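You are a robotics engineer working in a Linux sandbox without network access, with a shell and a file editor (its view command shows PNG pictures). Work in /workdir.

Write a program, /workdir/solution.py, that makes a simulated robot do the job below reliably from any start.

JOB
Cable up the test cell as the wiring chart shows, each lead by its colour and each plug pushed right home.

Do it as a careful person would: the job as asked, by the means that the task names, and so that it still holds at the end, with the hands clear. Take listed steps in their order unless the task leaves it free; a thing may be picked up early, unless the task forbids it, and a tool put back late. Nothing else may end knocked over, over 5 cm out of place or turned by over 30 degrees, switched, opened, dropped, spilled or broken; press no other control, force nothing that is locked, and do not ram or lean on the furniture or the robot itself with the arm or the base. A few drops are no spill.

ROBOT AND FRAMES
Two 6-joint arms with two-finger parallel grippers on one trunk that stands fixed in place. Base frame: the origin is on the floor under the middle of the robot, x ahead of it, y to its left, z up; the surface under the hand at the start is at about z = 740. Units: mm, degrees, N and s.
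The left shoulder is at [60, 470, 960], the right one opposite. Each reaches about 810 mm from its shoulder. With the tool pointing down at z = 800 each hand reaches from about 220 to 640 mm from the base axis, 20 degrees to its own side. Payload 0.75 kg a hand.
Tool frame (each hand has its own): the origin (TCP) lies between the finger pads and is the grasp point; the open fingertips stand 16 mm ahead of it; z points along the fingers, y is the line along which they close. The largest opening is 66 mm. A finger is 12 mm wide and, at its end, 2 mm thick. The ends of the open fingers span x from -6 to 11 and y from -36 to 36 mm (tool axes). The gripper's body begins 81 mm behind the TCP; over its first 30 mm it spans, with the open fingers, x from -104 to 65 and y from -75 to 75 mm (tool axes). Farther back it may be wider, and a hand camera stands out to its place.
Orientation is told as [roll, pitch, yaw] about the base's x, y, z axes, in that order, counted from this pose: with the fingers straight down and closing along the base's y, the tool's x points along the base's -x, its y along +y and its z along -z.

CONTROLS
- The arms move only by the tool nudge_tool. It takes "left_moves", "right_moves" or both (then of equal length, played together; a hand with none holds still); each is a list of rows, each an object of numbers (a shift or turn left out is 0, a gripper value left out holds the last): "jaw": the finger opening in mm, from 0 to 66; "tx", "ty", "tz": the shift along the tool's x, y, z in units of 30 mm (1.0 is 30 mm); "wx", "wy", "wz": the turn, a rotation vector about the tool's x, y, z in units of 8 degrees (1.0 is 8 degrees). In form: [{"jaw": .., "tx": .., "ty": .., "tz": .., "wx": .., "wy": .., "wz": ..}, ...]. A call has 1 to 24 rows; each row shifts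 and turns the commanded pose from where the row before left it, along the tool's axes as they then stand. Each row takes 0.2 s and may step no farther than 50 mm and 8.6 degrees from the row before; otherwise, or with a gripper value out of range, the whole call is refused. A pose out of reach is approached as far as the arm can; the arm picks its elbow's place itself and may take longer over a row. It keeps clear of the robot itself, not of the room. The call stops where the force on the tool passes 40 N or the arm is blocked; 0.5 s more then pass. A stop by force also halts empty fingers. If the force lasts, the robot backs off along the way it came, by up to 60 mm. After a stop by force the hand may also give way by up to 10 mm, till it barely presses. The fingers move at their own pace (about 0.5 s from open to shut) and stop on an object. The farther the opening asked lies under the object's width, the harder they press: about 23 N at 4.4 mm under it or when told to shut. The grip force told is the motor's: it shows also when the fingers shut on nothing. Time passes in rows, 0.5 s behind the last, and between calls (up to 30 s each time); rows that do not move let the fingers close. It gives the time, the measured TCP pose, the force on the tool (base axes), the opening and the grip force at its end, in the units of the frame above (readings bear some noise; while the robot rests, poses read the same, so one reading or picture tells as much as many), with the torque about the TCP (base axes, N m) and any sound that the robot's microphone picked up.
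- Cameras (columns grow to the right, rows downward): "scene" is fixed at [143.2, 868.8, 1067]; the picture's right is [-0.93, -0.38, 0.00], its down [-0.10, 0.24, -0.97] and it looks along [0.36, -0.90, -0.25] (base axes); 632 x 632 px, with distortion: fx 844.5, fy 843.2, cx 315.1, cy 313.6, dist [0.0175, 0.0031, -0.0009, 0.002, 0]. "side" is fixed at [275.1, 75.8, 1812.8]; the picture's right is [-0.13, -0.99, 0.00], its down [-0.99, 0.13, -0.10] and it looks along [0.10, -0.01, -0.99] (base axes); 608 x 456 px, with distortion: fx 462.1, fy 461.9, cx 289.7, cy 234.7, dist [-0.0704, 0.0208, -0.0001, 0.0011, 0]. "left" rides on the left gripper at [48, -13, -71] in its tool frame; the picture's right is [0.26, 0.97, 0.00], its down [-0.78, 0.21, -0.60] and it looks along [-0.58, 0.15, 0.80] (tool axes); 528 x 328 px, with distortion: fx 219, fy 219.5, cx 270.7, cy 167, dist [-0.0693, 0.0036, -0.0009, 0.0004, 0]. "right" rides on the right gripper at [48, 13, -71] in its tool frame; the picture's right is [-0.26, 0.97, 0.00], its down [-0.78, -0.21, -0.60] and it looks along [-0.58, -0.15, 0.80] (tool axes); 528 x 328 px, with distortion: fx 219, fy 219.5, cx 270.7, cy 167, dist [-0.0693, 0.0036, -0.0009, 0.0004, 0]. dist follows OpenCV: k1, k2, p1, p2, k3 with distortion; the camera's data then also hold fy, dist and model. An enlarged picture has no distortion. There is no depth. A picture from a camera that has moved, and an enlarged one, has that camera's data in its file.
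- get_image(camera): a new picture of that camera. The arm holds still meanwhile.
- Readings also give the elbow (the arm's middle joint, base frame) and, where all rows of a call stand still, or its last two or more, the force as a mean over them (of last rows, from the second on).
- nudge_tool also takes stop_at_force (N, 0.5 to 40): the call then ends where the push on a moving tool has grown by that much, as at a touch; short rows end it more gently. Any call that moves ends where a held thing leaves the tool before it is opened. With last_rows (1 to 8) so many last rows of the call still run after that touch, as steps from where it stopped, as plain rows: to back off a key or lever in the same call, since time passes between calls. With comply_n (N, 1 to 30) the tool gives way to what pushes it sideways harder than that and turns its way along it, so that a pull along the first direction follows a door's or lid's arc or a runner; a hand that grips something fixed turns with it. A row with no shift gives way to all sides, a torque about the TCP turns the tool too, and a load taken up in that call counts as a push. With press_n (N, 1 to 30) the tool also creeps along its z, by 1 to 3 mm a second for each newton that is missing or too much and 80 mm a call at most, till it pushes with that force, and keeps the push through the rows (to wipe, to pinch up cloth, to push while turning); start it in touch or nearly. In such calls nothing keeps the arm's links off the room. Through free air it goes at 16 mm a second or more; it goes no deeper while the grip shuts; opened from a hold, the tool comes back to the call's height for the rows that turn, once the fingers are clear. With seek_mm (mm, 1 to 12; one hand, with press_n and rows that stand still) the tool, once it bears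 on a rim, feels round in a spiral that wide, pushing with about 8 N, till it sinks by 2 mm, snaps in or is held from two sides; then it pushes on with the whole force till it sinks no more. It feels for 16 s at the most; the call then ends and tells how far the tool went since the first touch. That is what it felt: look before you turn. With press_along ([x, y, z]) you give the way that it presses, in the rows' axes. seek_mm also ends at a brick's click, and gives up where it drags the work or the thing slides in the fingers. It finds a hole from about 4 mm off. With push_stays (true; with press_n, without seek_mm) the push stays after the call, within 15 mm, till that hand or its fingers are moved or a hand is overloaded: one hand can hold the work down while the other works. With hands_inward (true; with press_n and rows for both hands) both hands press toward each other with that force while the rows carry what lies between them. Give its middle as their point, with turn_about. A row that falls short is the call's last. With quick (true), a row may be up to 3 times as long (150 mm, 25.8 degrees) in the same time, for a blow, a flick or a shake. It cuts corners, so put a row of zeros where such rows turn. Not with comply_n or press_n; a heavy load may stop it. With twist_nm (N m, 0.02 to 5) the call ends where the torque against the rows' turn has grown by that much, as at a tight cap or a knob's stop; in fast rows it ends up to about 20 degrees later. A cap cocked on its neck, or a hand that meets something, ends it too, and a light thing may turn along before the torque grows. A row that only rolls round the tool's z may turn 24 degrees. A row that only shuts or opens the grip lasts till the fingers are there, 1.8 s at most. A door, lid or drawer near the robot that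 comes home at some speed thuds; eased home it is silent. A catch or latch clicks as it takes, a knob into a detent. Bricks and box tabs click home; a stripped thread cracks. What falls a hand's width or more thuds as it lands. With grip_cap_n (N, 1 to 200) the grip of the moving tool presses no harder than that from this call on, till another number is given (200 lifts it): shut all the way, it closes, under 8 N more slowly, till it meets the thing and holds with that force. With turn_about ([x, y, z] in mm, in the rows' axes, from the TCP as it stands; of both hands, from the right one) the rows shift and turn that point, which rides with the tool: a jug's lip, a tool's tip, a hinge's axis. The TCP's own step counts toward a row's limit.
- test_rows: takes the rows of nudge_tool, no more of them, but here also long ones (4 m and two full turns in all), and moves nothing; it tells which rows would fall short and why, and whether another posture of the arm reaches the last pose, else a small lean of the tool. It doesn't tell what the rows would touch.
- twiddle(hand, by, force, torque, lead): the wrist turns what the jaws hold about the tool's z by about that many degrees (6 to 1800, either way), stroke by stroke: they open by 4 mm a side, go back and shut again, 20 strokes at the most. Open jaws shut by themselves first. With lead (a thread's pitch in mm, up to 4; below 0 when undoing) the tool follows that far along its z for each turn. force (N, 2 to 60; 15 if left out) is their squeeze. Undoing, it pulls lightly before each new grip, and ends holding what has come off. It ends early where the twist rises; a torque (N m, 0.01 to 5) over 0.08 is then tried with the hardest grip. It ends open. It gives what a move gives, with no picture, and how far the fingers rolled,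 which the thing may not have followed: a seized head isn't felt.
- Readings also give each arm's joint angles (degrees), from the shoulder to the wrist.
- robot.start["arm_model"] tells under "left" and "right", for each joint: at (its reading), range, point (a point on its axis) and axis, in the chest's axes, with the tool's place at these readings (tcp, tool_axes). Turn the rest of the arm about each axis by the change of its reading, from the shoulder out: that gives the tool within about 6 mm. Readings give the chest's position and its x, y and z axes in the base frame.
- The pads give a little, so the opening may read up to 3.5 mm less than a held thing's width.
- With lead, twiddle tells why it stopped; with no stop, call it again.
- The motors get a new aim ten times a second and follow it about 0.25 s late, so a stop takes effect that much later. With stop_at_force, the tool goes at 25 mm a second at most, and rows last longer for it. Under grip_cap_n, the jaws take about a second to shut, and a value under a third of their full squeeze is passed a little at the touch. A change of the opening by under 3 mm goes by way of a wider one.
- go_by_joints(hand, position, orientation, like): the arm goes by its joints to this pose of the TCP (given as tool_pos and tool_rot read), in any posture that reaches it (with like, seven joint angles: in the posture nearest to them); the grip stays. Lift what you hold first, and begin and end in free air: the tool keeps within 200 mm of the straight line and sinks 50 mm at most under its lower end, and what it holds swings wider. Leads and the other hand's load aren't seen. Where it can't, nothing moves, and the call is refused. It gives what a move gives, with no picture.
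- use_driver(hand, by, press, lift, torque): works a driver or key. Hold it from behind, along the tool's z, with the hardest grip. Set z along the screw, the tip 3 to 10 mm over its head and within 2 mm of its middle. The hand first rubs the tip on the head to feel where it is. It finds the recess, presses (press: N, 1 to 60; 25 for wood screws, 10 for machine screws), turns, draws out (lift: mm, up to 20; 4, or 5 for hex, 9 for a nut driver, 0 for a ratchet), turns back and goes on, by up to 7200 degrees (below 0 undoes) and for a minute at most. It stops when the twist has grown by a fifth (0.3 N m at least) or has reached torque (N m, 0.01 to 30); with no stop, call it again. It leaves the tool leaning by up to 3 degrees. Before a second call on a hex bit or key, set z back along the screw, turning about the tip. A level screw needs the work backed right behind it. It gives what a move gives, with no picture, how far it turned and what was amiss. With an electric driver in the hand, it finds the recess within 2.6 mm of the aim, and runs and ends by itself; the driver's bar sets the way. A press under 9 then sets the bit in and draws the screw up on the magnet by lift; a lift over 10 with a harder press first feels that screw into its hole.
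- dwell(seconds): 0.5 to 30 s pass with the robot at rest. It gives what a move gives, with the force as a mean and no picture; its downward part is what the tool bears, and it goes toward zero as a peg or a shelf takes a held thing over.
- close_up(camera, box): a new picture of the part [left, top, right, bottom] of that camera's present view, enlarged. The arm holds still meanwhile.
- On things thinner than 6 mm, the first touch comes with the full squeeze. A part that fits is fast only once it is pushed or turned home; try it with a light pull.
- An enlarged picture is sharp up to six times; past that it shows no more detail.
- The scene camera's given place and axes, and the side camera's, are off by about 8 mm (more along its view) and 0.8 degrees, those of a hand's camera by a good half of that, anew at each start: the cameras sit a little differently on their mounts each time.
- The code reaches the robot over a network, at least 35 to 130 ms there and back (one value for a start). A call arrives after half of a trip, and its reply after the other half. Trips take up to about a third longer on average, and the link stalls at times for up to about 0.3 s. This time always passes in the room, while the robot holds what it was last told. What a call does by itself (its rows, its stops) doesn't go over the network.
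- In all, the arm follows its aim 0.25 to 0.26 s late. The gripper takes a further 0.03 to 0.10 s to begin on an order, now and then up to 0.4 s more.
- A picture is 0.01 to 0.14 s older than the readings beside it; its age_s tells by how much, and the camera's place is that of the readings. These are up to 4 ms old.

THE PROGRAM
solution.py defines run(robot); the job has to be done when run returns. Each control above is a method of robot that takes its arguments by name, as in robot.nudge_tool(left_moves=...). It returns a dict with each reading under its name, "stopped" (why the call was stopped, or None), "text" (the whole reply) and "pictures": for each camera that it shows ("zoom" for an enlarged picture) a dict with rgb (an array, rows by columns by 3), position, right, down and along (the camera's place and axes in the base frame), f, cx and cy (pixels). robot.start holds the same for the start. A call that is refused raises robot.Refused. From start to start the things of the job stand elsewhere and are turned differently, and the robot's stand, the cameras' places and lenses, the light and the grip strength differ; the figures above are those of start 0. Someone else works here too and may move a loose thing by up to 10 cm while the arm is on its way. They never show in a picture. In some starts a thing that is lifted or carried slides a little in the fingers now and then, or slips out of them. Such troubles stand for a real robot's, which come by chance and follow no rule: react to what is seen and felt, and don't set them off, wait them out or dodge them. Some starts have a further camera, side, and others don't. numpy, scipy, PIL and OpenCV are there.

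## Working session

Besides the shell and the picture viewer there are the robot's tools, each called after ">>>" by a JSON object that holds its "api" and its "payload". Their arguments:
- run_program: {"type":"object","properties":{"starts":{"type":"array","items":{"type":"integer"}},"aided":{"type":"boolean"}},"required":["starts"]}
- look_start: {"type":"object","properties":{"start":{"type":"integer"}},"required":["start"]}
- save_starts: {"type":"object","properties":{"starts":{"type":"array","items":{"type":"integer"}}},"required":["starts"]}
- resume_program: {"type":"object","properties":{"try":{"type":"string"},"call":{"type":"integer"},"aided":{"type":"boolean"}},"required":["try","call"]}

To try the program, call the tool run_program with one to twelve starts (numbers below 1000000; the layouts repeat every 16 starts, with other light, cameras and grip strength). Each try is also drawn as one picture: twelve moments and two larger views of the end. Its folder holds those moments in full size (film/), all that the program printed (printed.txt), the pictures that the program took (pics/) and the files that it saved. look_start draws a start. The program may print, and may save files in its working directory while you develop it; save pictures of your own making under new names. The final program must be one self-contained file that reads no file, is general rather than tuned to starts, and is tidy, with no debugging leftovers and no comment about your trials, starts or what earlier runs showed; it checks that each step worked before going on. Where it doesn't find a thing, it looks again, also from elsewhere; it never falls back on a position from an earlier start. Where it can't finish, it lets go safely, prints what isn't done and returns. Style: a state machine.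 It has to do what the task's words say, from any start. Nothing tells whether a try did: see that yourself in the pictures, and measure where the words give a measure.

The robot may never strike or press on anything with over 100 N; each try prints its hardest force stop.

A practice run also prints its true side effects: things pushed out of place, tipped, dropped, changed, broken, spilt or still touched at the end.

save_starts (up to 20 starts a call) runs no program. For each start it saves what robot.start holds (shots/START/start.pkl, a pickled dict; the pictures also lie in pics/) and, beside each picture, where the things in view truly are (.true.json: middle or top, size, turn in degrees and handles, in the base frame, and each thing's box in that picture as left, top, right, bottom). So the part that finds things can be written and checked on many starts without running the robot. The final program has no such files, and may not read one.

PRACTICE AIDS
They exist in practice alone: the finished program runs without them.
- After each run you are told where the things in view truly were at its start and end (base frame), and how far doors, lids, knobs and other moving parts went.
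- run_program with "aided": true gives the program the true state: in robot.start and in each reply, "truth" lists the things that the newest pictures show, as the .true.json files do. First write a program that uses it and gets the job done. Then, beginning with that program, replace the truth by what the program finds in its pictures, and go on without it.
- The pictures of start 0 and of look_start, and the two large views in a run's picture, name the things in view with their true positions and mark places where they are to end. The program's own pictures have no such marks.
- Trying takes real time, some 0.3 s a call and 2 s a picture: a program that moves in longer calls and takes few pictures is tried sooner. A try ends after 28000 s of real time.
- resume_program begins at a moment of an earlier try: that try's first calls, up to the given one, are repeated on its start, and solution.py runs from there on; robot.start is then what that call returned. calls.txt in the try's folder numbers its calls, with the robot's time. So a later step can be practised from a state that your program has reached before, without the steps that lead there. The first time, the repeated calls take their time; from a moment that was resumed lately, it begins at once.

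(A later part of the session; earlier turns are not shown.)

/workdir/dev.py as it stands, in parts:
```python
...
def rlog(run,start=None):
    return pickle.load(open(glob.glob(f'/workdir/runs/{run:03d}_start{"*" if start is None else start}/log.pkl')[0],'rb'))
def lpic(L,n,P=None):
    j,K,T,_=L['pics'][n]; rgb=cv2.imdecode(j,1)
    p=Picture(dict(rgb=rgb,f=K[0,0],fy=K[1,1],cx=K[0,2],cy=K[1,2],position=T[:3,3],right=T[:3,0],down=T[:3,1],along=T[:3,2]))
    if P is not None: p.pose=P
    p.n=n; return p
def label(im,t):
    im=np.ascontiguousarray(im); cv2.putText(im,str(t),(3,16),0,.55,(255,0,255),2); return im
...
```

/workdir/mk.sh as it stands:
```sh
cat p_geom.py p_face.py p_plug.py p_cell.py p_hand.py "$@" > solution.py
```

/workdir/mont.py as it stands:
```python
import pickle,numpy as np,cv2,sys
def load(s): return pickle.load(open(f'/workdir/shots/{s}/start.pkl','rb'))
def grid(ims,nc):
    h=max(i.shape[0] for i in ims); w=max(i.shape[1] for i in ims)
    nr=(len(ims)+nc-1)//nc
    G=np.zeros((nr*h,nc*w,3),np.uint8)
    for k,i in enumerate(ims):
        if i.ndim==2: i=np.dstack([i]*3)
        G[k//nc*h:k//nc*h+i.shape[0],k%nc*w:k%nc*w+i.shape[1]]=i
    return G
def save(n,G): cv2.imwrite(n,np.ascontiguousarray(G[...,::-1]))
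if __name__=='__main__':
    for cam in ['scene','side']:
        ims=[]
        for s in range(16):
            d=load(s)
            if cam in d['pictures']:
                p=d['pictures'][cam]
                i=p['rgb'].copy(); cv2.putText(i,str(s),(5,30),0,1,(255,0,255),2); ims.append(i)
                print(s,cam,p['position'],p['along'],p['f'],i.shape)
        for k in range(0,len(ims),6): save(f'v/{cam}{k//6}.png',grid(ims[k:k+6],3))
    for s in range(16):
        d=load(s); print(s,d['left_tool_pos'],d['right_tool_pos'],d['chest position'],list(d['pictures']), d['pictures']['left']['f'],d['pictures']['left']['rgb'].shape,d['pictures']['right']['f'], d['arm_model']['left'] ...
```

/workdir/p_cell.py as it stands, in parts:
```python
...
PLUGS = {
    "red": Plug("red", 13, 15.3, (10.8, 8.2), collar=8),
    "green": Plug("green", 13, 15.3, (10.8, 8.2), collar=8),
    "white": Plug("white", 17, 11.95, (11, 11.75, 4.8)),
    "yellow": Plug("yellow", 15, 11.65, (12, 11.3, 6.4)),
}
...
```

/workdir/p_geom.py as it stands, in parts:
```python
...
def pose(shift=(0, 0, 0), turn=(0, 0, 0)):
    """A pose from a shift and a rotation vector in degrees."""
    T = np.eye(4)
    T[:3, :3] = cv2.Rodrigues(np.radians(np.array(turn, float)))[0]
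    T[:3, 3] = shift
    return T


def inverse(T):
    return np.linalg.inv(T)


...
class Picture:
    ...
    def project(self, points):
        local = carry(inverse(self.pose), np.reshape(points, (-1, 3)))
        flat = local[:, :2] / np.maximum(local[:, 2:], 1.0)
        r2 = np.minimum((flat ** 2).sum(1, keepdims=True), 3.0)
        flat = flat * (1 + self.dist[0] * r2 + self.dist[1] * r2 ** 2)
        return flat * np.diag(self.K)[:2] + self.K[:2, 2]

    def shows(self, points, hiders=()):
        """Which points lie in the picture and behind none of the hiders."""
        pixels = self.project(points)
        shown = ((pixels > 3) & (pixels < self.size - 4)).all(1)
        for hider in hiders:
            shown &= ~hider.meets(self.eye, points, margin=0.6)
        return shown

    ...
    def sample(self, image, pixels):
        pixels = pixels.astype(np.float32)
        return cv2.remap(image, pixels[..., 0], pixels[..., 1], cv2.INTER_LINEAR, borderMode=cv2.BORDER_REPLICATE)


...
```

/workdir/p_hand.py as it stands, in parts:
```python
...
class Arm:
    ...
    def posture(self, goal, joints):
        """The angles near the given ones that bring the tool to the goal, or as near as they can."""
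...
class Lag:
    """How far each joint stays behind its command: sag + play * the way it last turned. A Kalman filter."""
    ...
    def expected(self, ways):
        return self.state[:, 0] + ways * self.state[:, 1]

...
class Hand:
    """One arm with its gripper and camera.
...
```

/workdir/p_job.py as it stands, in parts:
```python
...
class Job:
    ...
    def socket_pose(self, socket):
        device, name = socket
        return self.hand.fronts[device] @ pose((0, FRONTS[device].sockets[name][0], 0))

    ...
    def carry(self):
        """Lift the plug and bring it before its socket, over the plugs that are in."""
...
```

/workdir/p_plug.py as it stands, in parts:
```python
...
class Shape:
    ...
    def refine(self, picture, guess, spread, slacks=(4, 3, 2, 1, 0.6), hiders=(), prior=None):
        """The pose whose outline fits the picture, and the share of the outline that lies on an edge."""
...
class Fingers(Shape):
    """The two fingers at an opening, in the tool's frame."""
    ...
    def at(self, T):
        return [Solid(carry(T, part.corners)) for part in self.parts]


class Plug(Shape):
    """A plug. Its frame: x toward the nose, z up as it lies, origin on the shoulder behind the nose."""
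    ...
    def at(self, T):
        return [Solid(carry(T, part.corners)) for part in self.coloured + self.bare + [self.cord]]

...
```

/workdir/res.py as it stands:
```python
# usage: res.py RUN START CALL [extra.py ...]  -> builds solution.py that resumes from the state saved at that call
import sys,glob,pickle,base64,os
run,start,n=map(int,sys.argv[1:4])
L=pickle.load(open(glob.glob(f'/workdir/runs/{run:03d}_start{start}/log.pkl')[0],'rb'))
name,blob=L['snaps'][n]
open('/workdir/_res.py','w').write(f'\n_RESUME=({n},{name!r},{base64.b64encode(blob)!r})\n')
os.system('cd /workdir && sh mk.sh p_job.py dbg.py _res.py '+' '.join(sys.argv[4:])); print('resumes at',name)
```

View /workdir/v/m.png

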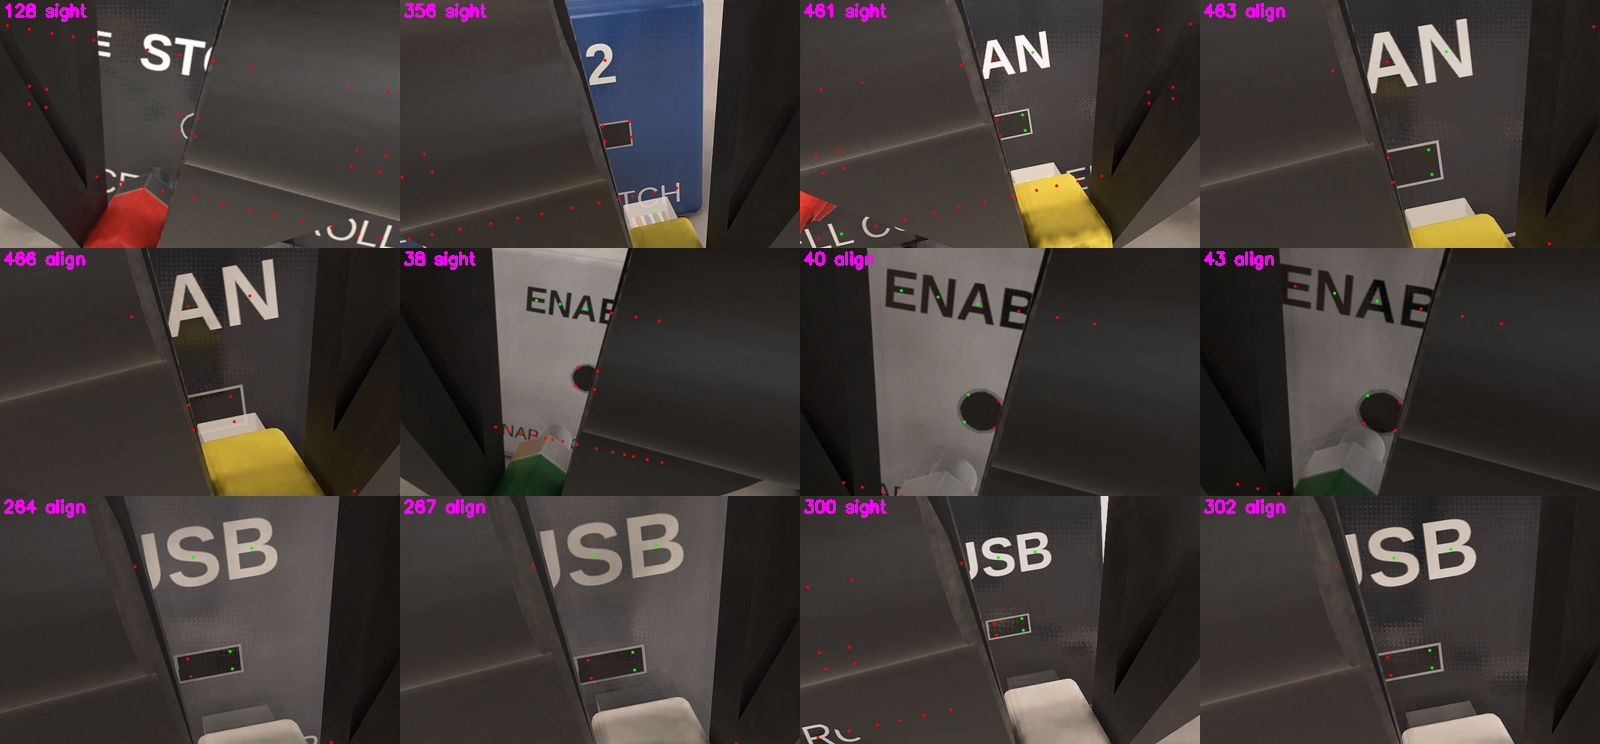

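```bash
cd /workdir && python3 - <<'E'
from dev import *
Y=pickle.load(open('layouts.pkl','rb')); print(type(Y), Y[0] if not isinstance(Y,dict) else list(Y.items())[0])
E
ls shots/0 shots/0/pics; ls runs/020_start2 runs/020_start2/film
```

```text
<class 'dict'> (0, {'plugs': {('red', (487.0, 315.0, 747.0)): -40.0, ('red', (429.0, 246.0, 747.0)): -40.0, ('green', (500.0, 170.0, 747.0)): -24.0, ('green', (464.0, 88.0, 747.0)): -24.0, ('white', (466.0, 1.0, 746.0)): -16.0, ('white', (441.0, -85.0, 746.0)): -16.0, ('yellow', (410.0, -228.0, 746.0)): -38.0, ('yellow', (355.0, -299.0, 746.0)): -38.0}, 'sh': [60.0, 470.0, 0.0], 'shr': [60.0, -470.0, 0.0], 'chest': [-0.2, -0.1, 960.0], 'ctrl': (0.5181394815444946, array([[  0.98,   0.21,   0.01, 533.99],
       [ -0.21,   0.98,   0.05, -75.32],
       [  0.  ,  -0.05,   1.  , 782.03],
       [  0.  ,   0.  ,   0.  ,   1.  ]]))})
shots/0:
pics
start.pkl

shots/0/pics:
000_left.json
000_left.png
000_left.true.json
000_right.json
000_right.png
000_right.true.json
000_scene.json
000_scene.png
000_scene.true.json
000_side.json
000_side.png
000_side.true.json
runs/020_start2:
calls.txt
film
film.png
log.pkl
pics
printed.txt
solution.py

runs/020_start2/film:
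00_0s.png
01_26s.png
02_50s.png
03_73s.png
04_97s.png
05_121s.png
06_156s.png
07_198s.png
08_246s.png
09_310s.png
10_385s.png
11_466s.png
```

```bash
cd /workdir && cat > cmap.py <<'E'
from dev import *
Y=pickle.load(open('layouts.pkl','rb'))
ROW=pose((532,-6,780),(0,0,-8))
def rect(L,n,row,k=1.0):
    p=lpic(L,n); xs=np.arange(20,-330,-1/k); ys=np.arange(470,-470,-1/k)
    P=carry(row,np.stack(np.meshgrid(xs,ys,[-35],indexing='ij'),-1).reshape(-1,3))
    sh=p.shows(P).reshape(len(xs),len(ys)); return p.sample(p.rgb,p.project(P).reshape(len(xs),len(ys),2))*sh[...,None]
if __name__=='__main__':
    im=np.full((350,940,3),150,np.uint8); C=dict(red=(220,0,0),green=(0,130,0),white=(255,255,255),yellow=(240,220,0))
    for s,l in Y.items():
        for (c,p),h in l['plugs'].items():
            T=inverse(ROW)@pose(p,(0,0,h)); a,b=carry(T,[(18,0,0),(-25,0,0)])
            f=lambda q:(int(470-q[1]),int(20-q[0]))
            cv2.line(im,f(a),f(b),C[c],2); cv2.putText(im,str(s),f(b),0,.35,C[c],1)
    for y in (335,205,85,30,-30,-85,-200,-375): cv2.line(im,(470-y,0),(470-y,20),(0,0,0),2)
    ims=[cv2.resize(im,None,fx=1.6,fy=1.6)]
    save('v/m.png',ims[0])
    ims=[]
    for s in (0,2,4,6):
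        L=rlog(20,s); ns=[n for n,v in L['pics'].items() if v[3]=='find']
        for side in('left','right'):
            acc=None
            for t,n,k in L['log']:
                if t=='sight' and n in ns and (k['colour'] in('red','green'))==(side=='left'):
                    if k['colour'] in('red','yellow') and acc is None: acc=rect(L,n,k['frame'],.8)
            ims.append(label(acc.astype(np.uint8),s))
    save('v/m2.png',grid(ims,2))
E
python3 cmap.py
```

```text
(no output)
```

View /workdir/v/m.png

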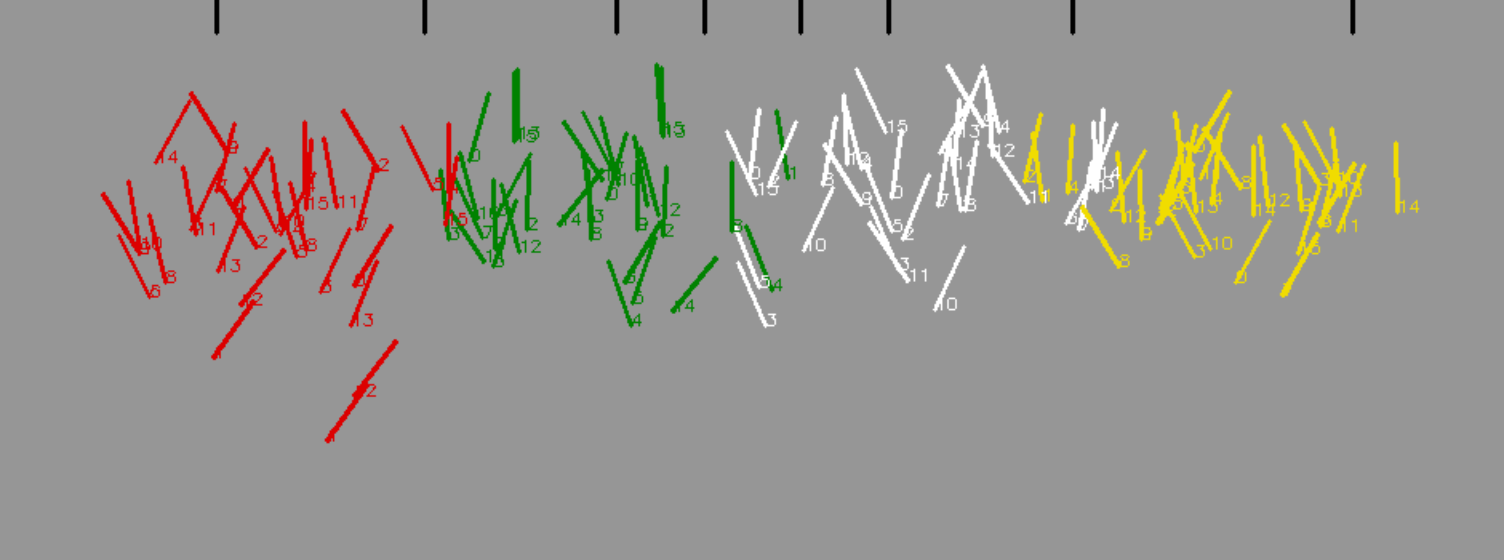

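View /workdir/v/m2.png

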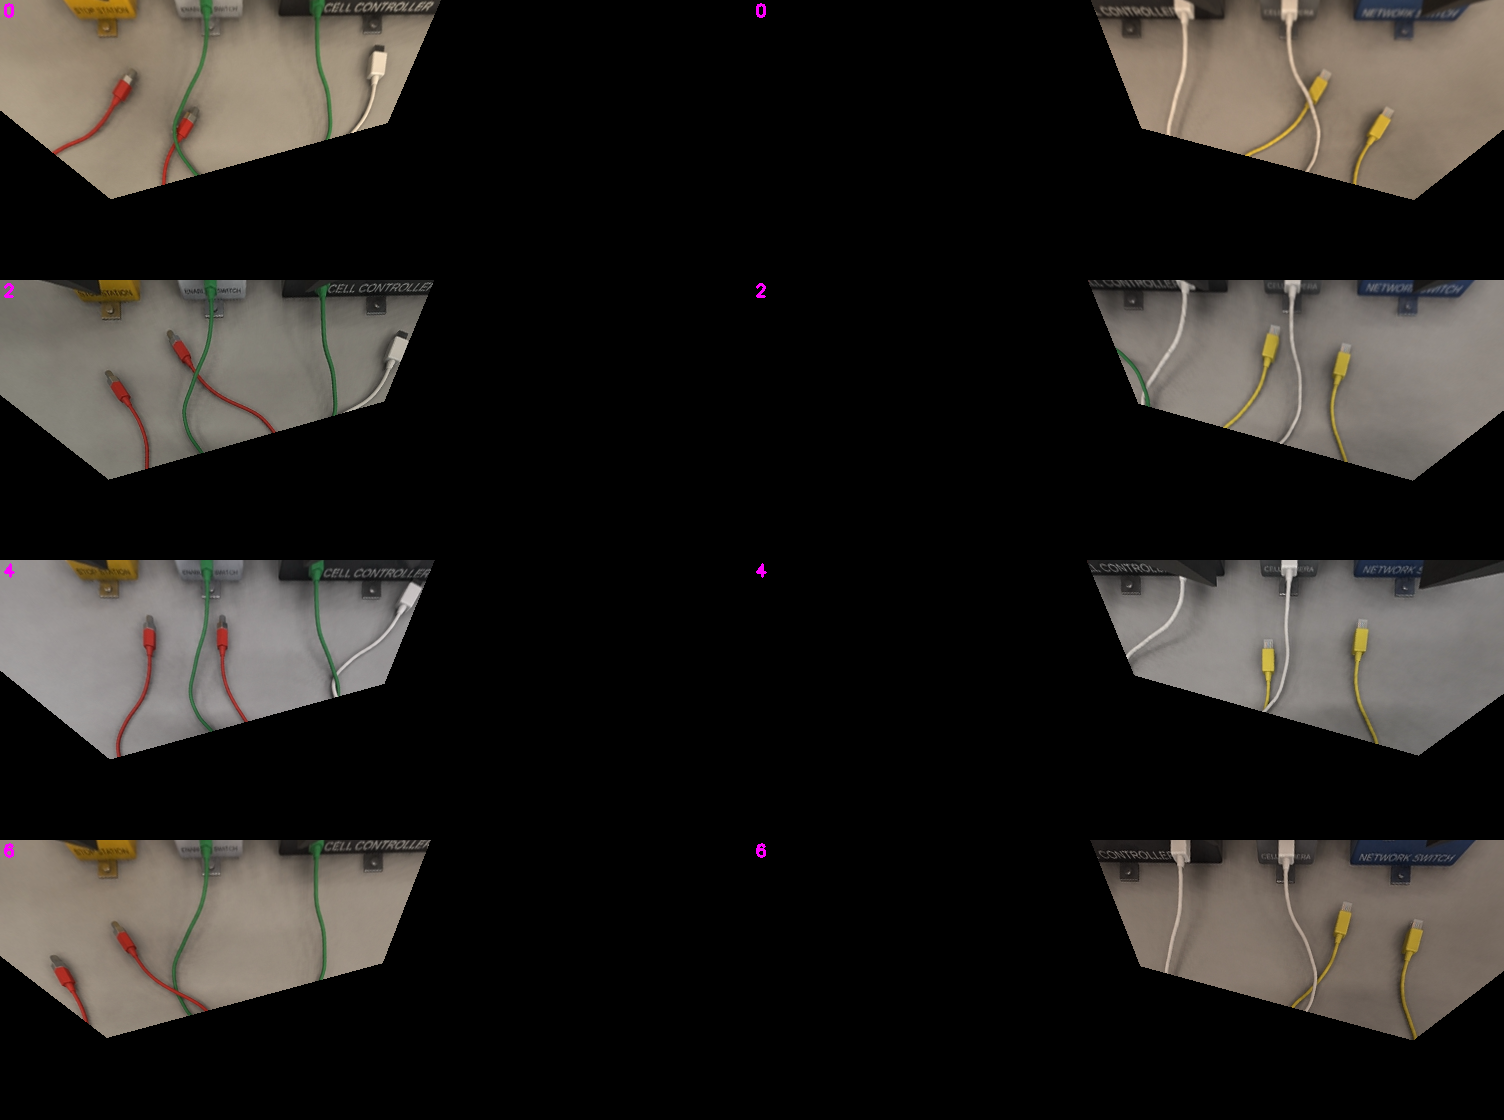

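```bash
cd /workdir && python3 - <<'E'
from cmap import *
ims=[]
for s in (2,4,6):
    im=cv2.imread(f'runs/020_start{s}/film.png')[...,::-1]; ims.append(im[600:])
save('v/m.png',np.vstack(ims))
E
```

```text
(no output)
```

View /workdir/v/m.png

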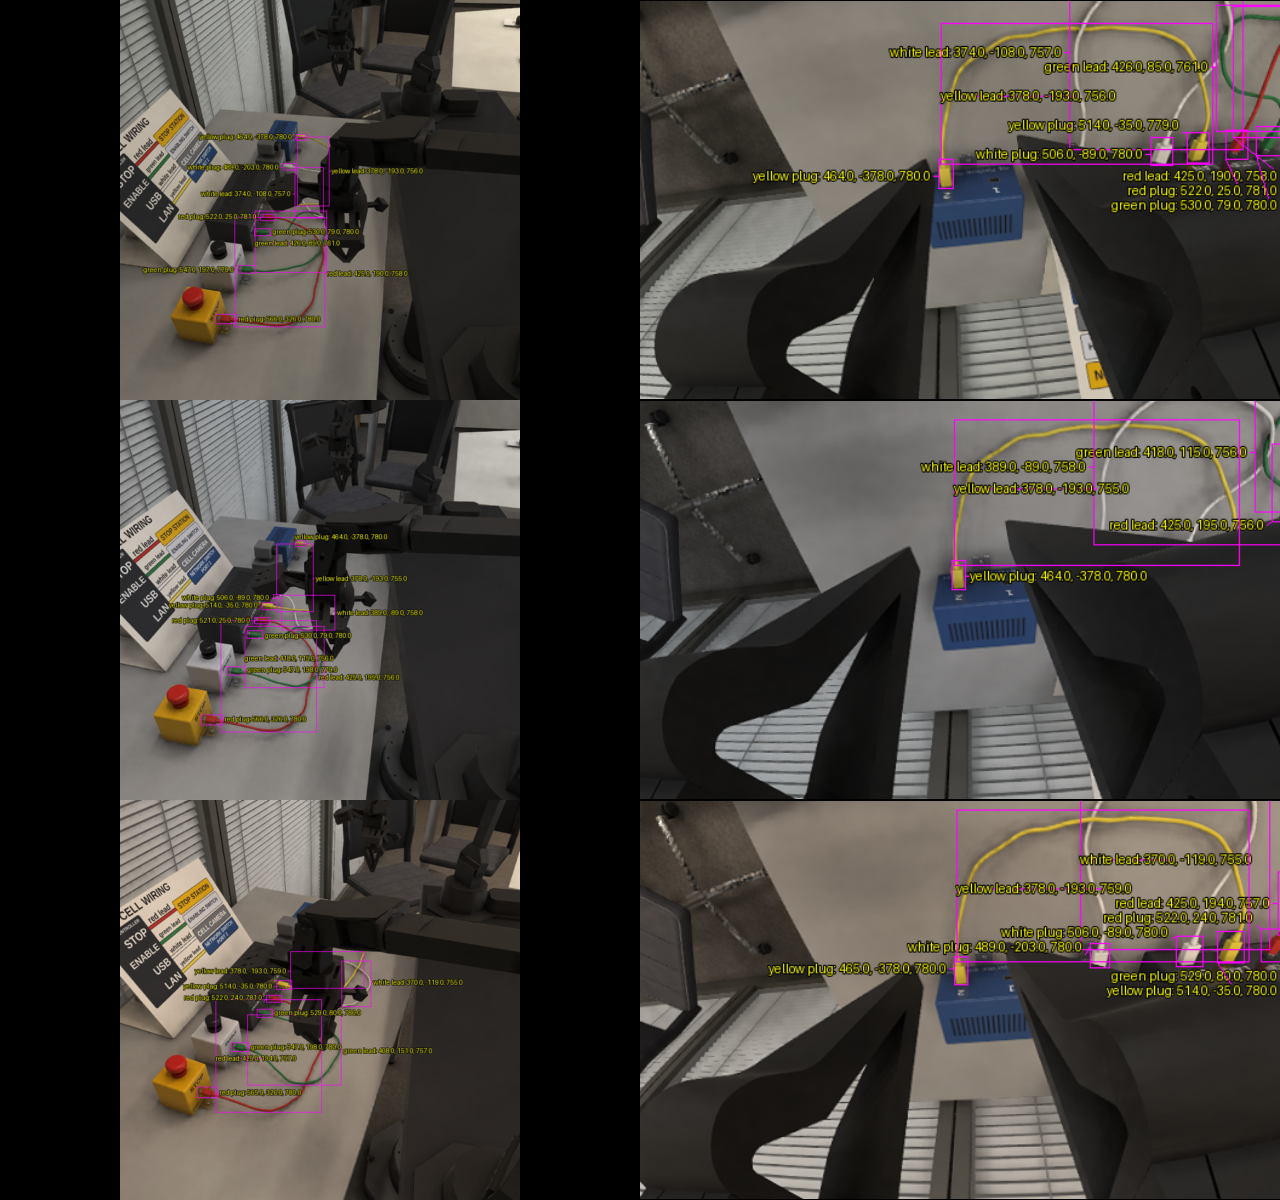

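```bash
cd /workdir && cat > order1.py <<'E'
from cmap import *
import itertools
S=dict(green=(85,205),red=(30,335),white=(-85,-200),yellow=(-30,-375)); OUT=dict(green=1,red=1,white=-1,yellow=-1)
def lane(a,b):
    span=abs(b-a); k=(380-span)*.42*np.sign(b-a); h=330-(span-120)*.33
    t=np.linspace(0,.5,30)[:,None]
    return 3*t*(1-t)**2*np.array([-h,a-k])+3*t*t*(1-t)*np.array([-h,b+k])+(1-t)**3*np.array([0,a])+t**3*np.array([0,b])
for s,l in Y.items():
    items=[]
    for c in S:
        Ts=sorted([inverse(ROW)@pose(p,(0,0,h)) for (cc,p),h in l['plugs'].items() if cc==c],key=lambda T:OUT[c]*T[1,3])
        if len(Ts)>2: Ts=[Ts[0],Ts[-1]]
        for i,T in enumerate(Ts): items.append((c[0].upper()+'io'[i],carry(T,[(8,0,0),(-5,0,0),(-18,0,0)])[:,:2],lane(S[c][i],S[c][1-i])))
    D={(a[0],b[0]):np.linalg.norm(a[2][:,None]-b[1],axis=2).min() for a in items for b in items if a is not b}
    names=[a[0] for a in items]
    def clear(a,rest): return min([D[a,b] for b in rest if b!=a]+[45])
    left=[n for n in 'Go Gi Ro Ri Wo Wi Yo Yi'.split() if n in names]; static=[round(clear(n,left[i:])) for i,n in enumerate(left)]
    out=[]
    while left:
        n=max(left,key=lambda n:clear(n,left)); out.append(f'{n}{round(clear(n,left))}'); left.remove(n)
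    print(s,'static',static,'greedy',' '.join(out))
E
python3 order1.py
```

```text
0 static [4, 45, 33, 33, 6, 45, 45, 45] greedy Gi45 Yo45 Ri33 Go45 Ro45 Yi30 Wo45 Wi45
1 static [45, 45, 38, 45, 41, 45, 45, 45] greedy Yo45 Go45 Gi45 Ri45 Ro45 Wi45 Yi45 Wo45
2 static [13, 45, 45, 45, 38, 45, 45, 45] greedy Gi45 Ro45 Ri45 Go45 Yo45 Wo38 Wi45 Yi45
3 static [29, 45, 17, 45, 38, 45, 40, 45] greedy Gi45 Ri45 Go45 Ro45 Yo40 Wo38 Wi45 Yi45
4 static [32, 45, 45, 45, 17, 45, 45, 45] greedy Ro45 Wi45 Yo45 Yi45 Wo45 Go32 Gi45 Ri45
5 static [9, 45, 45, 40, 45, 45, 45, 45] greedy Gi45 Ro45 Wo45 Wi45 Ri45 Go45 Yo45 Yi45
6 static [45, 45, 15, 45, 45, 45, 45, 45] greedy Go45 Gi45 Ri45 Ro45 Wo45 Wi45 Yo45 Yi45
7 static [13, 45, 45, 45, 35, 45, 45, 45] greedy Gi45 Ro45 Ri45 Go45 Wi45 Yo45 Yi45 Wo45
8 static [45, 45, 27, 45, 4, 45, 45, 45] greedy Go45 Gi45 Ri45 Ro45 Wi45 Yo45 Yi45 Wo45
9 static [45, 45, 6, 45, 21, 45, 45, 45] greedy Go45 Gi45 Ri45 Ro45 Wi45 Yo45 Yi45 Wo45
10 static [45, 45, 23, 45, 45, 45, 38, 45] greedy Go45 Gi45 Ri45 Ro45 Wo45 Wi45 Yi45 Yo45
11 static [34, 45, 45, 45, 45, 45, 45, 45] greedy Gi45 Ro45 Ri45 Go45 Wo45 Wi45 Yo45 Yi45
12 static [17, 45, 6, 45, 10, 45, 45, 45] greedy Gi45 Ri45 Go45 Ro45 Wi45 Yo45 Yi45 Wo45
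13 static [13, 45, 10, 45, 45, 45, 45, 45] greedy Gi45 Ri45 Go45 Ro45 Wo45 Wi45 Yo45 Yi45
14 static [45, 45, 23, 45, 45, 45, 33, 45] greedy Go45 Gi45 Ri45 Ro45 Wo45 Wi45 Yi45 Yo45
15 static [37, 45, 45, 20, 36, 45, 45, 45] greedy Gi45 Ro45 Yo45 Yi39 Wo45 Wi45 Ri45 Go45
```

```bash
cd /workdir && grep -E "^\[[0-9]+\] (sight|release)" runs/020_start2/printed.txt | head -4; cat > pr2.py <<'E'
_bs=Job.before_socket
def _b(self,distance): return self.socket_pose(self.socket) @ pose((-distance - self.plug.nose_length, 0, 0),(-27,0,0)) @ inverse(self.held)
Job.before_socket=_b
_UNTIL=lambda job,s: s=='choose'
E
n=$(grep -E "^\[[0-9]+\] sight" runs/020_start2/printed.txt | head -1 | tr -d '[' | cut -d']' -f1); echo $n; python3 res.py 20 2 $n pr2.py
```

```text
[37] sight green  t=48.1
[59] release green  t=72.6
[73] sight green  t=95.0
[98] release green  t=123.1
37
resumes at sight
```

>>> {"api": "resume_program", "payload": {"try": "runs/020_start2", "call": 37}}

```text
start 2: the program ran to its end; ended at 60 s after 6 calls; force stops 0; side effects: cell red lead is still touched; picture: runs/021_start2/film.png
truly, at the start (base frame, mm): red lead middle [362.0, 233.0, 743.0]; red plug middle [465.0, 329.0, 747.0], turned -66.0 degrees; red plug middle [502.0, 247.0, 747.0], turned -66.0 degrees; green lead middle [315.0, 130.0, 745.0]; green plug middle [454.0, 146.0, 748.0], turned -100.0 degrees; green plug middle [438.0, 62.0, 748.0], turned -100.0 degrees; white lead middle [320.0, 12.0, 744.0]; white plug middle [457.0, -16.0, 746.0], turned -120.0 degrees; white plug middle [412.0, -94.0, 746.0], turned -120.0 degrees; yellow lead middle [298.0, -165.0, 743.0]; yellow plug middle [439.0, -171.0, 746.0], turned -111.0 degrees; yellow plug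 middle [406.0, -255.0, 746.0], turned -111.0 degrees
truly, at the end (base frame, mm): red lead middle [363.0, 235.0, 743.0]; red plug middle [465.0, 329.0, 747.0], turned -66.0 degrees; red plug middle [504.0, 252.0, 748.0], turned -70.0 degrees; green lead middle [317.0, 144.0, 744.0]; green plug middle [463.0, 211.0, 747.0], turned -84.0 degrees; green plug middle [438.0, 62.0, 748.0], turned -100.0 degrees; white lead middle [320.0, 13.0, 744.0]; white plug middle [457.0, -16.0, 746.0], turned -120.0 degrees; white plug middle [412.0, -94.0, 746.0], turned -120.0 degrees; yellow lead middle [298.0, -165.0, 743.0]; yellow plug middle [439.0, -171.0, 746.0], turned -111.0 degrees; yellow plug middle [406.0, -255.0, 746.0], turned -111.0 degrees; wiring chart middle [788.0, -44.0, 873.0], turned -98.0 degrees
[37] sight green  t=48.1
   [38] step nose [-44.92   0.11  -1.28] turn [-0.09  0.09  0.21] F [ 0.2 -1.1  2. ] 12.1
   [39] plug 1.0 [506.88 200.3  779.28 -22.84  -4.25  -5.21] in hand [-2.11  0.1  -0.47  4.58  1.1   0.22]
   [40] front enabling switch [0. 0. 0. 0. 0. 0.] 0 / 24
green lead: the socket is not to be seen
[40] put_down green  t=52.5
   [41] step to [461. 208. 791.] miss [ 0.98  0.08  1.4  -0.21 -0.06  0.7 ] F [-0.1  1.7 -4.8] 12.1
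   [42] step to [461. 208. 764.] miss [-2.34  0.47 -1.12 -0.01  0.33  0.38] F [-0.9  1.   3.5] 12.1
[42] let_go green  t=58.8
   [43] jaw 29 29.0 F [-2.9  2.1  4. ]
SUMMARY home 0 picks {'green': 1} calls 43 real 36 cpu 2
```

```bash
cd /workdir && cat > pr2.py <<'E'
def _b(self,distance): return self.socket_pose(self.socket) @ pose((-distance - self.plug.nose_length, 0, 0),(26*(distance<40),0,0)) @ inverse(self.held)
Job.before_socket=_b
_UNTIL=lambda job,s: s=='choose'
E
python3 res.py 20 2 37 pr2.py
```

```text
resumes at sight
```

>>> {"api": "resume_program", "payload": {"try": "runs/020_start2", "call": 37}}

```text
start 2: the program ran to its end; ended at 79 s after 24 calls; force stops 0; side effects: none; picture: runs/022_start2/film.png
truly, at the start (base frame, mm): red lead middle [362.0, 233.0, 743.0]; red plug middle [465.0, 329.0, 747.0], turned -66.0 degrees; red plug middle [502.0, 247.0, 747.0], turned -66.0 degrees; green lead middle [315.0, 130.0, 745.0]; green plug middle [454.0, 146.0, 748.0], turned -100.0 degrees; green plug middle [438.0, 62.0, 748.0], turned -100.0 degrees; white lead middle [320.0, 12.0, 744.0]; white plug middle [457.0, -16.0, 746.0], turned -120.0 degrees; white plug middle [412.0, -94.0, 746.0], turned -120.0 degrees; yellow lead middle [298.0, -165.0, 743.0]; yellow plug middle [439.0, -171.0, 746.0], turned -111.0 degrees; yellow plug middle [406.0, -255.0, 746.0], turned -111.0 degrees
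truly, at the end (base frame, mm): red lead middle [362.0, 233.0, 743.0]; red plug middle [465.0, 329.0, 747.0], turned -66.0 degrees; red plug middle [502.0, 247.0, 747.0], turned -66.0 degrees; green lead middle [362.0, 145.0, 754.0]; green plug middle [547.0, 197.0, 780.0], turned -97.0 degrees; green plug middle [438.0, 62.0, 748.0], turned -100.0 degrees; white lead middle [321.0, 14.0, 744.0]; white plug middle [457.0, -16.0, 746.0], turned -120.0 degrees; white plug middle [412.0, -94.0, 746.0], turned -120.0 degrees; yellow lead middle [298.0, -165.0, 743.0]; yellow plug middle [439.0, -171.0, 746.0], turned -111.0 degrees; yellow plug middle [406.0, -255.0, 746.0], turned -111.0 degrees; wiring chart middle [788.0, -44.0, 873.0], turned -98.0 degrees
[37] sight green  t=48.1
   [38] step nose [-45.43   0.33   0.25] turn [-0.   -0.03  0.3 ] F [-5.7  3.6  2.7] 12.1
   [39] plug 1.0 [506.68 200.3  781.     3.91  -6.5   -6.63] in hand [-1.79  0.15 -0.52  4.33  0.9   0.24]
   [40] front enabling switch [ 0.14 -0.14 -0.94 -0.02  0.31 -0.01] 5 / 24
[40] align green  t=50.5
   [42] step nose [-26.86  -0.26  -2.97] turn [-0.25  0.4  -0.17] F [-5.9  6.3  1.9] 12.1
   [43] front enabling switch [-0.82  0.17 -1.5  -0.08  0.01  0.3 ] 6 / 24
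   [44] adv nose [-15.08   0.76  -0.43] turn [-0.02  0.23  0.11] F [-6.9  6.6  2.3] 12.1
   [45] plug 0.99 [534.89 196.75 777.39  25.48  -2.45  -7.41] in hand [-1.38  0.23 -0.93  4.05 -0.55  0.15]
   [46] front enabling switch [ 0.17  0.24  0.17  0.13 -0.    0.14] 5 / 24
   [47] adv nose [-8.75 -0.73 -0.18] turn [ 0.04  0.09 -0.14] F [-8.1  6.8  2.7] 12.1
   [48] adv nose [-3.47 -0.03 -0.5 ] turn [ 0.02 -0.01 -0.04] F [-8.   6.5  1.8] 12.1
[48] push green ('enabling switch', 'ENABLE') t=63.1
   [49] bear 0 nose [-1.49 -0.55 -0.68] [26.  -0.  -0.1] F [-9.4  6.4  2. ] M [-0.18 -0.19 -0.14]
   [50] bear 0 nose [ 0.51  0.36 -0.37] [26. -0. -0.] F [-9.4  5.7  1.6] M [-0.14 -0.12 -0.12]
   [51] bear 0 nose [ 3.12  0.44 -0.76] [26.   0.   0.1] F [-9.3  6.5  3.1] M [-0.13 -0.15 -0.1 ]
   [52] bear 0 nose [ 4.1   0.27 -1.07] [26.   0.2  0. ] F [-12.1   7.5   3.1] M [-0.14 -0.14 -0.13]
   [53] bear 3 nose [ 5.24  0.38 -0.77] [26.1  0.4  0.1] F [-7.8  3.4  3.4] M [0.18 0.19 0.27]
   [54] bear 6 nose [ 6.59  0.43 -0.65] [26.   0.2  0.1] F [-13.2   6.4   2.9] M [0.   0.19 0.13]
   [55] bear 6 nose [ 7.67  0.58 -1.05] [26.   0.3  0.3] F [-15.9   8.    4.3] M [-0.13 -0.04 -0.03]
   [56] bear 9 nose [ 8.68  0.57 -0.82] [26.1  0.3  0.5] F [-16.    6.2   3.3] M [-0.07  0.14  0.13]
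   [57] bear 12 nose [10.9   0.54 -0.94] [26.3  0.3  0.1] F [-17.9   8.1   2. ] M [-0.04  0.14  0.12]
   [58] {} F [-20.5  11.    2.3] gap 12.0 ['heard: snap'] 
   [58] bear 12 nose [13.13  0.5  -0.82] [26.3  0.3 -0.1] F [-21.7   8.4   2.2] M [-0.06 -0.02 -0.1 ]
   [59] bear 0 nose [13.03  0.44 -0.82] [26.3  0.3  0. ] F [-5.5  3.8  1.2] M [-0.1  -0.23 -0.16]
[59] release green  t=75.4
   [60] jaw 31 31.1 F [-5.2  3.5 -0.4]
   [61] step to [533. 191. 835.] miss [-0.41  0.74 -3.72  0.48  0.4   0.14] F [ 8.  -6.2 -3.8] 31.1
SUMMARY home 1 picks {'green': 1} calls 61 real 86 cpu 2
```

```bash
cd /workdir && cat > an4.py <<'E'
from dev import *
rows=[]
for s in (0,2,4,6):
    L=rlog(20,s); st=pickle.load(open(f'shots/{s}/start.pkl','rb'))
    arms={side:Hand(type('R',(),dict(start=st))(),side).arm for side in('left','right')}
    prev=None
    for k in L['steps']:
        A=arms[k['side']]
        if prev is not None and prev['side']==k['side'] and k['kind']=='adv':
            aim=A.posture(k['aim'],k['joints']); lag=aim-k['joints']; exp=prev['lag'][:,0]+k['ways']*prev['lag'][:,1]
            plag=A.posture(prev['aim'],prev['joints'])-prev['joints']
            rows.append(dict(s=s,n=k['n'],side=k['side'],want=aim-exp-prev['joints'],went=k['joints']-prev['joints'],lag=lag,exp=exp,plag=plag,ways=k['ways'],pways=prev['ways'],nose=k['nose'],q=k['joints']))
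        prev=k
E=np.array([r['lag']-r['exp'] for r in rows]); print(len(rows),'rms',E.std(0),'med',np.median(abs(E),0))
print('nose rms',np.array([r['nose'][1:] for r in rows]).std(0))
for j in range(3):
    print('joint',j)
    w=np.array([abs(r['want'][j]) for r in rows]); e=np.array([(r['lag']-r['exp'])[j]*r['ways'][j] for r in rows]); rev=np.array([r['ways'][j]!=r['pways'][j] for r in rows])
    pe=np.array([(r['plag']-r['exp'])[j]*r['ways'][j] for r in rows])
    for lo,hi in((0,.05),(.05,.15),(.15,.3),(.3,.6),(.6,1),(1,9)):
        m=(w>=lo)&(w<hi)&~rev
        if m.sum(): print('  ',lo,hi,m.sum(),'mean %.3f sd %.3f'%(e[m].mean(),e[m].std()),'corr prev %.2f'%(np.corrcoef(e[m],pe[m])[0,1] if m.sum()>3 else 0))
    print('   rev',rev.sum(),e[rev])
for r in rows:
    if r['s']==4 and r['n']>440: print(r['n'],'q',r['q'][:3],'want',r['want'][:3],'went',r['went'][:3],'lag',r['lag'][:3],'exp',r['exp'][:3],r['nose'])
E
python3 an4.py
```

```text
132 rms [0.1  0.14 0.27 0.32 0.27 0.38] med [0.07 0.1  0.15 0.17 0.18 0.21]
nose rms [0.84 0.72]
joint 0
   0 0.05 5 mean -0.041 sd 0.057 corr prev 0.32
   0.05 0.15 4 mean -0.001 sd 0.014 corr prev 0.04
   0.15 0.3 17 mean -0.016 sd 0.109 corr prev 0.25
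   0.3 0.6 48 mean 0.000 sd 0.097 corr prev -0.06
   0.6 1 34 mean 0.008 sd 0.109 corr prev -0.09
   1 9 22 mean -0.008 sd 0.118 corr prev -0.44
   rev 2 [-0.02 -0.05]
joint 1
   0.3 0.6 31 mean -0.006 sd 0.143 corr prev 0.08
   0.6 1 46 mean -0.004 sd 0.117 corr prev -0.22
   1 9 52 mean 0.006 sd 0.153 corr prev 0.13
   rev 3 [-0.08 -0.19 -0.2 ]
joint 2
   0.6 1 19 mean 0.003 sd 0.199 corr prev -0.06
   1 9 110 mean 0.031 sd 0.277 corr prev 0.02
   rev 3 [-0.08 -0.37 -0.45]
444 q [54.6  53.87 60.68] want [-1.07  1.42 -3.1 ] went [-1.03  1.54 -2.66] lag [-0.07 -0.35 -1.17] exp [-0.03 -0.22 -0.73] [-15.13  -2.37  -3.53]
447 q [53.99 54.72 58.29] want [-0.61  0.46 -1.63] went [-0.61  0.85 -2.39] lag [-0.05 -0.68 -0.27] exp [-0.05 -0.29 -1.03] [-7.82 -0.95 -0.51]
448 q [53.53 55.35 57.04] want [-0.38  0.43 -0.95] went [-0.46  0.63 -1.25] lag [ 0.03 -0.7  -0.29] exp [-0.05 -0.5  -0.6 ] [-3.63 -2.81 -1.28]
460 q [54.64 53.69 60.24] want [-1.07  1.48 -2.86] went [-0.95  1.38 -2.77] lag [-0.06 -0.28 -0.91] exp [ 0.05 -0.38 -0.82] [-15.58  -0.98   0.14]
463 q [53.88 54.55 58.53] want [-0.62  1.03 -2.11] went [-0.76  0.85 -1.72] lag [ 0.12 -0.14 -1.26] exp [-0.02 -0.32 -0.87] [-6.82 -0.72  0.13]
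464 q [53.68 55.09 57.51] want [-0.27  0.71 -1.45] went [-0.2   0.55 -1.02] lag [-0.01 -0.06 -1.52] exp [ 0.06 -0.22 -1.09] [-4.1   0.08 -0.26]
477 q [54.77 53.65 60.68] want [-1.03  0.82 -1.76] went [-0.94  0.55 -1.05] lag [-0.04 -0.17 -1.48] exp [ 0.04 -0.44 -0.77] [-15.37  -1.74  -0.75]
480 q [54.2 54.6 58.6] want [-0.62  0.85 -1.79] went [-0.57  0.95 -2.09] lag [-0.06 -0.38 -0.9 ] exp [-0.01 -0.27 -1.2 ] [-8.25 -0.01  0.36]
481 q [53.55 55.21 57.63] want [-0.46  0.45 -0.83] went [-0.65  0.61 -0.97] lag [ 0.15 -0.48 -0.91] exp [-0.04 -0.33 -1.04] [-2.07 -1.77 -1.08]
```

```bash
cd /workdir && cat > an5.py <<'E'
from dev import *
cases=[]
for s in (0,2,4,6):
    L=rlog(20,s); last=None; first=None
    for t,n,k in L['log']:
        if t=='plug' and k['state']=='align' and (last is None or last[0]!=n or k['share']>last[1]['share']): last=(n,k)
        if t=='bear':
            if first is None: first=k
            if k['relax']:
                if k['snaps']>first['snaps']: cases.append((s,lpic(L,last[0],last[1]['pic']['pose']),last[1],k))
                first=None
def test(colours,args,kw={}):
    out=[]
    for s,p,k,b in cases:
        if k['colour'] not in colours: continue
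        P=Plug(k['colour'],*args,**kw); T,sh=P.refine(p,k['T'],(4,.5,4,2,8,1.5),(1.5,1,.6,.6),Fingers(k['gap']).at(k['tool']))
        d=carry(T,(P.nose_length,0,0))-carry(k['T'],(PLUGS[k['colour']].nose_length,0,0))
        out.append([*(b['nose']+d@b['S'][:3,:3]),sh])
    out=np.array(out); print(colours,args,len(out),'mean',out.mean(0),'sd',out.std(0))
for w,h in((13,15.3),(12.8,15.0),(12.6,14.8),(13,15),(12.7,15.3)): test(('red','green'),(w,h,(10.8,8.2)),dict(collar=8))
for w,h in((17,11.95),(17.2,12.1),(17,12.3),(17.3,11.95)): test(('white',),(w,h,(11,11.75,4.8)))
for w,h in((15,11.65),(15.2,11.8),(15,12),(15.3,11.65)): test(('yellow',),(w,h,(12,11.3,6.4)))
E
python3 an5.py
cat > an6.py <<'E'
from dev import *
data=[]
for s in (0,2,4,6):
    L=rlog(20,s); st=pickle.load(open(f'shots/{s}/start.pkl','rb'))
    for side in('left','right'):
        A=Hand(type('R',(),dict(start=st))(),side).arm; prev=None; seq=[]
        for k in L['steps']:
            if k['side']!=side: continue
            if prev is not None:
                went=k['joints']-prev['joints']; seq.append((k['ways'],went,A.posture(k['aim'],k['joints'])-k['joints'],k['kind'],A.at(k['joints'],(0,0,30))[1],k['state']))
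            prev=k
        data.append(seq)
def replay(R,q0,q1,r1,p0=.02,p1=.002):
    errs=[];lat=[]
    for seq in data:
        lag=Lag()
        for ways,went,lags,kind,J,state in seq:
            e=lags-lag.expected(ways)
            if kind=='adv': errs.append(e); lat.append(J[1:3]@e)
            t=np.abs(went[:3]).max(); w=ways*(went*ways>.06)
            lag.variance+=np.diag([q0+q1*t,p0+p1*t])**2
            for j in np.nonzero(w*(abs(e)<1.0))[0]:
                row=np.array([1,w[j]]); sp=lag.variance[j]@row; g=sp/(row@sp+(R[j]+r1*t)**2); lag.state[j]+=g*e[j]; lag.variance[j]-=np.outer(g,sp)
            lag.state[:,1]=np.clip(lag.state[:,1],.03,1.2)
    print(R,q0,q1,r1,p0,p1,'rms',np.sqrt(np.mean(np.square(errs),0)),'lat',np.sqrt(np.mean(np.square(lat),0)))
replay([.05,.05,.05,.1,.1,.1],.03,.004,.004)
R=[.1,.12,.2,.25,.22,.3]
for q0 in(.03,.01):
    for q1 in(.004,.0015,.0005):
        replay(R,q0,q1,.002,q0/2,q1/2)
replay([.15,.18,.3,.35,.3,.4],.01,.004,.002,.003,.002)
E
python3 an6.py
```

```text
('red', 'green') (13, 15.3, (10.8, 8.2)) 15 mean [12.49  0.26 -0.71  0.96] sd [0.84 0.39 0.42 0.03]
('red', 'green') (12.8, 15.0, (10.8, 8.2)) 15 mean [11.61  0.18 -0.21  0.96] sd [0.94 0.38 0.42 0.03]
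('red', 'green') (12.6, 14.8, (10.8, 8.2)) 15 mean [10.84  0.1   0.2   0.96] sd [1.02 0.38 0.42 0.03]
('red', 'green') (13, 15, (10.8, 8.2)) 15 mean [12.17  0.21 -0.43  0.96] sd [0.84 0.38 0.46 0.03]
('red', 'green') (12.7, 15.3, (10.8, 8.2)) 15 mean [11.7   0.2  -0.36  0.96] sd [0.92 0.41 0.4  0.03]
('white',) (17, 11.95, (11, 11.75, 4.8)) 8 mean [10.05  0.59  0.4   0.94] sd [0.62 0.51 0.34 0.06]
('white',) (17.2, 12.1, (11, 11.75, 4.8)) 8 mean [10.84  0.59  0.06  0.94] sd [1.04 0.53 0.31 0.03]
('white',) (17, 12.3, (11, 11.75, 4.8)) 8 mean [10.33  0.53 -0.06  0.94] sd [0.72 0.5  0.35 0.05]
('white',) (17.3, 11.95, (11, 11.75, 4.8)) 8 mean [10.94  0.63  0.18  0.95] sd [1.05 0.55 0.31 0.03]
('yellow',) (15, 11.65, (12, 11.3, 6.4)) 8 mean [11.85  0.63  0.34  1.  ] sd [0.67 0.39 0.4  0.  ]
('yellow',) (15.2, 11.8, (12, 11.3, 6.4)) 8 mean [12.58  0.56 -0.06  1.  ] sd [0.63 0.37 0.38 0.  ]
('yellow',) (15, 12, (12, 11.3, 6.4)) 8 mean [12.45  0.53 -0.08  1.  ] sd [0.65 0.37 0.38 0.  ]
('yellow',) (15.3, 11.65, (12, 11.3, 6.4)) 8 mean [12.65  0.6   0.02  1.  ] sd [0.65 0.37 0.4  0.  ]
[0.05, 0.05, 0.05, 0.1, 0.1, 0.1] 0.03 0.004 0.004 0.02 0.002 rms [0.1  0.14 0.27 0.31 0.27 0.38] lat [0.73 0.67]
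[0.1, 0.12, 0.2, 0.25, 0.22, 0.3] 0.03 0.004 0.002 0.015 0.002 rms [0.1  0.14 0.28 0.32 0.28 0.4 ] lat [0.75 0.71]
[0.1, 0.12, 0.2, 0.25, 0.22, 0.3] 0.03 0.0015 0.002 0.015 0.00075 rms [0.1  0.15 0.29 0.36 0.28 0.42] lat [0.74 0.79]
[0.1, 0.12, 0.2, 0.25, 0.22, 0.3] 0.03 0.0005 0.002 0.015 0.00025 rms [0.1  0.15 0.29 0.37 0.28 0.43] lat [0.74 0.88]
[0.1, 0.12, 0.2, 0.25, 0.22, 0.3] 0.01 0.004 0.002 0.005 0.002 rms [0.1  0.15 0.29 0.33 0.28 0.41] lat [0.74 0.74]
[0.1, 0.12, 0.2, 0.25, 0.22, 0.3] 0.01 0.0015 0.002 0.005 0.00075 rms [0.1  0.16 0.3  0.38 0.28 0.45] lat [0.74 0.92]
[0.1, 0.12, 0.2, 0.25, 0.22, 0.3] 0.01 0.0005 0.002 0.005 0.00025 rms [0.1  0.17 0.32 0.4  0.29 0.48] lat [0.8 1.2]
[0.15, 0.18, 0.3, 0.35, 0.3, 0.4] 0.01 0.004 0.002 0.003 0.002 rms [0.1  0.15 0.3  0.36 0.28 0.42] lat [0.73 0.79]
```

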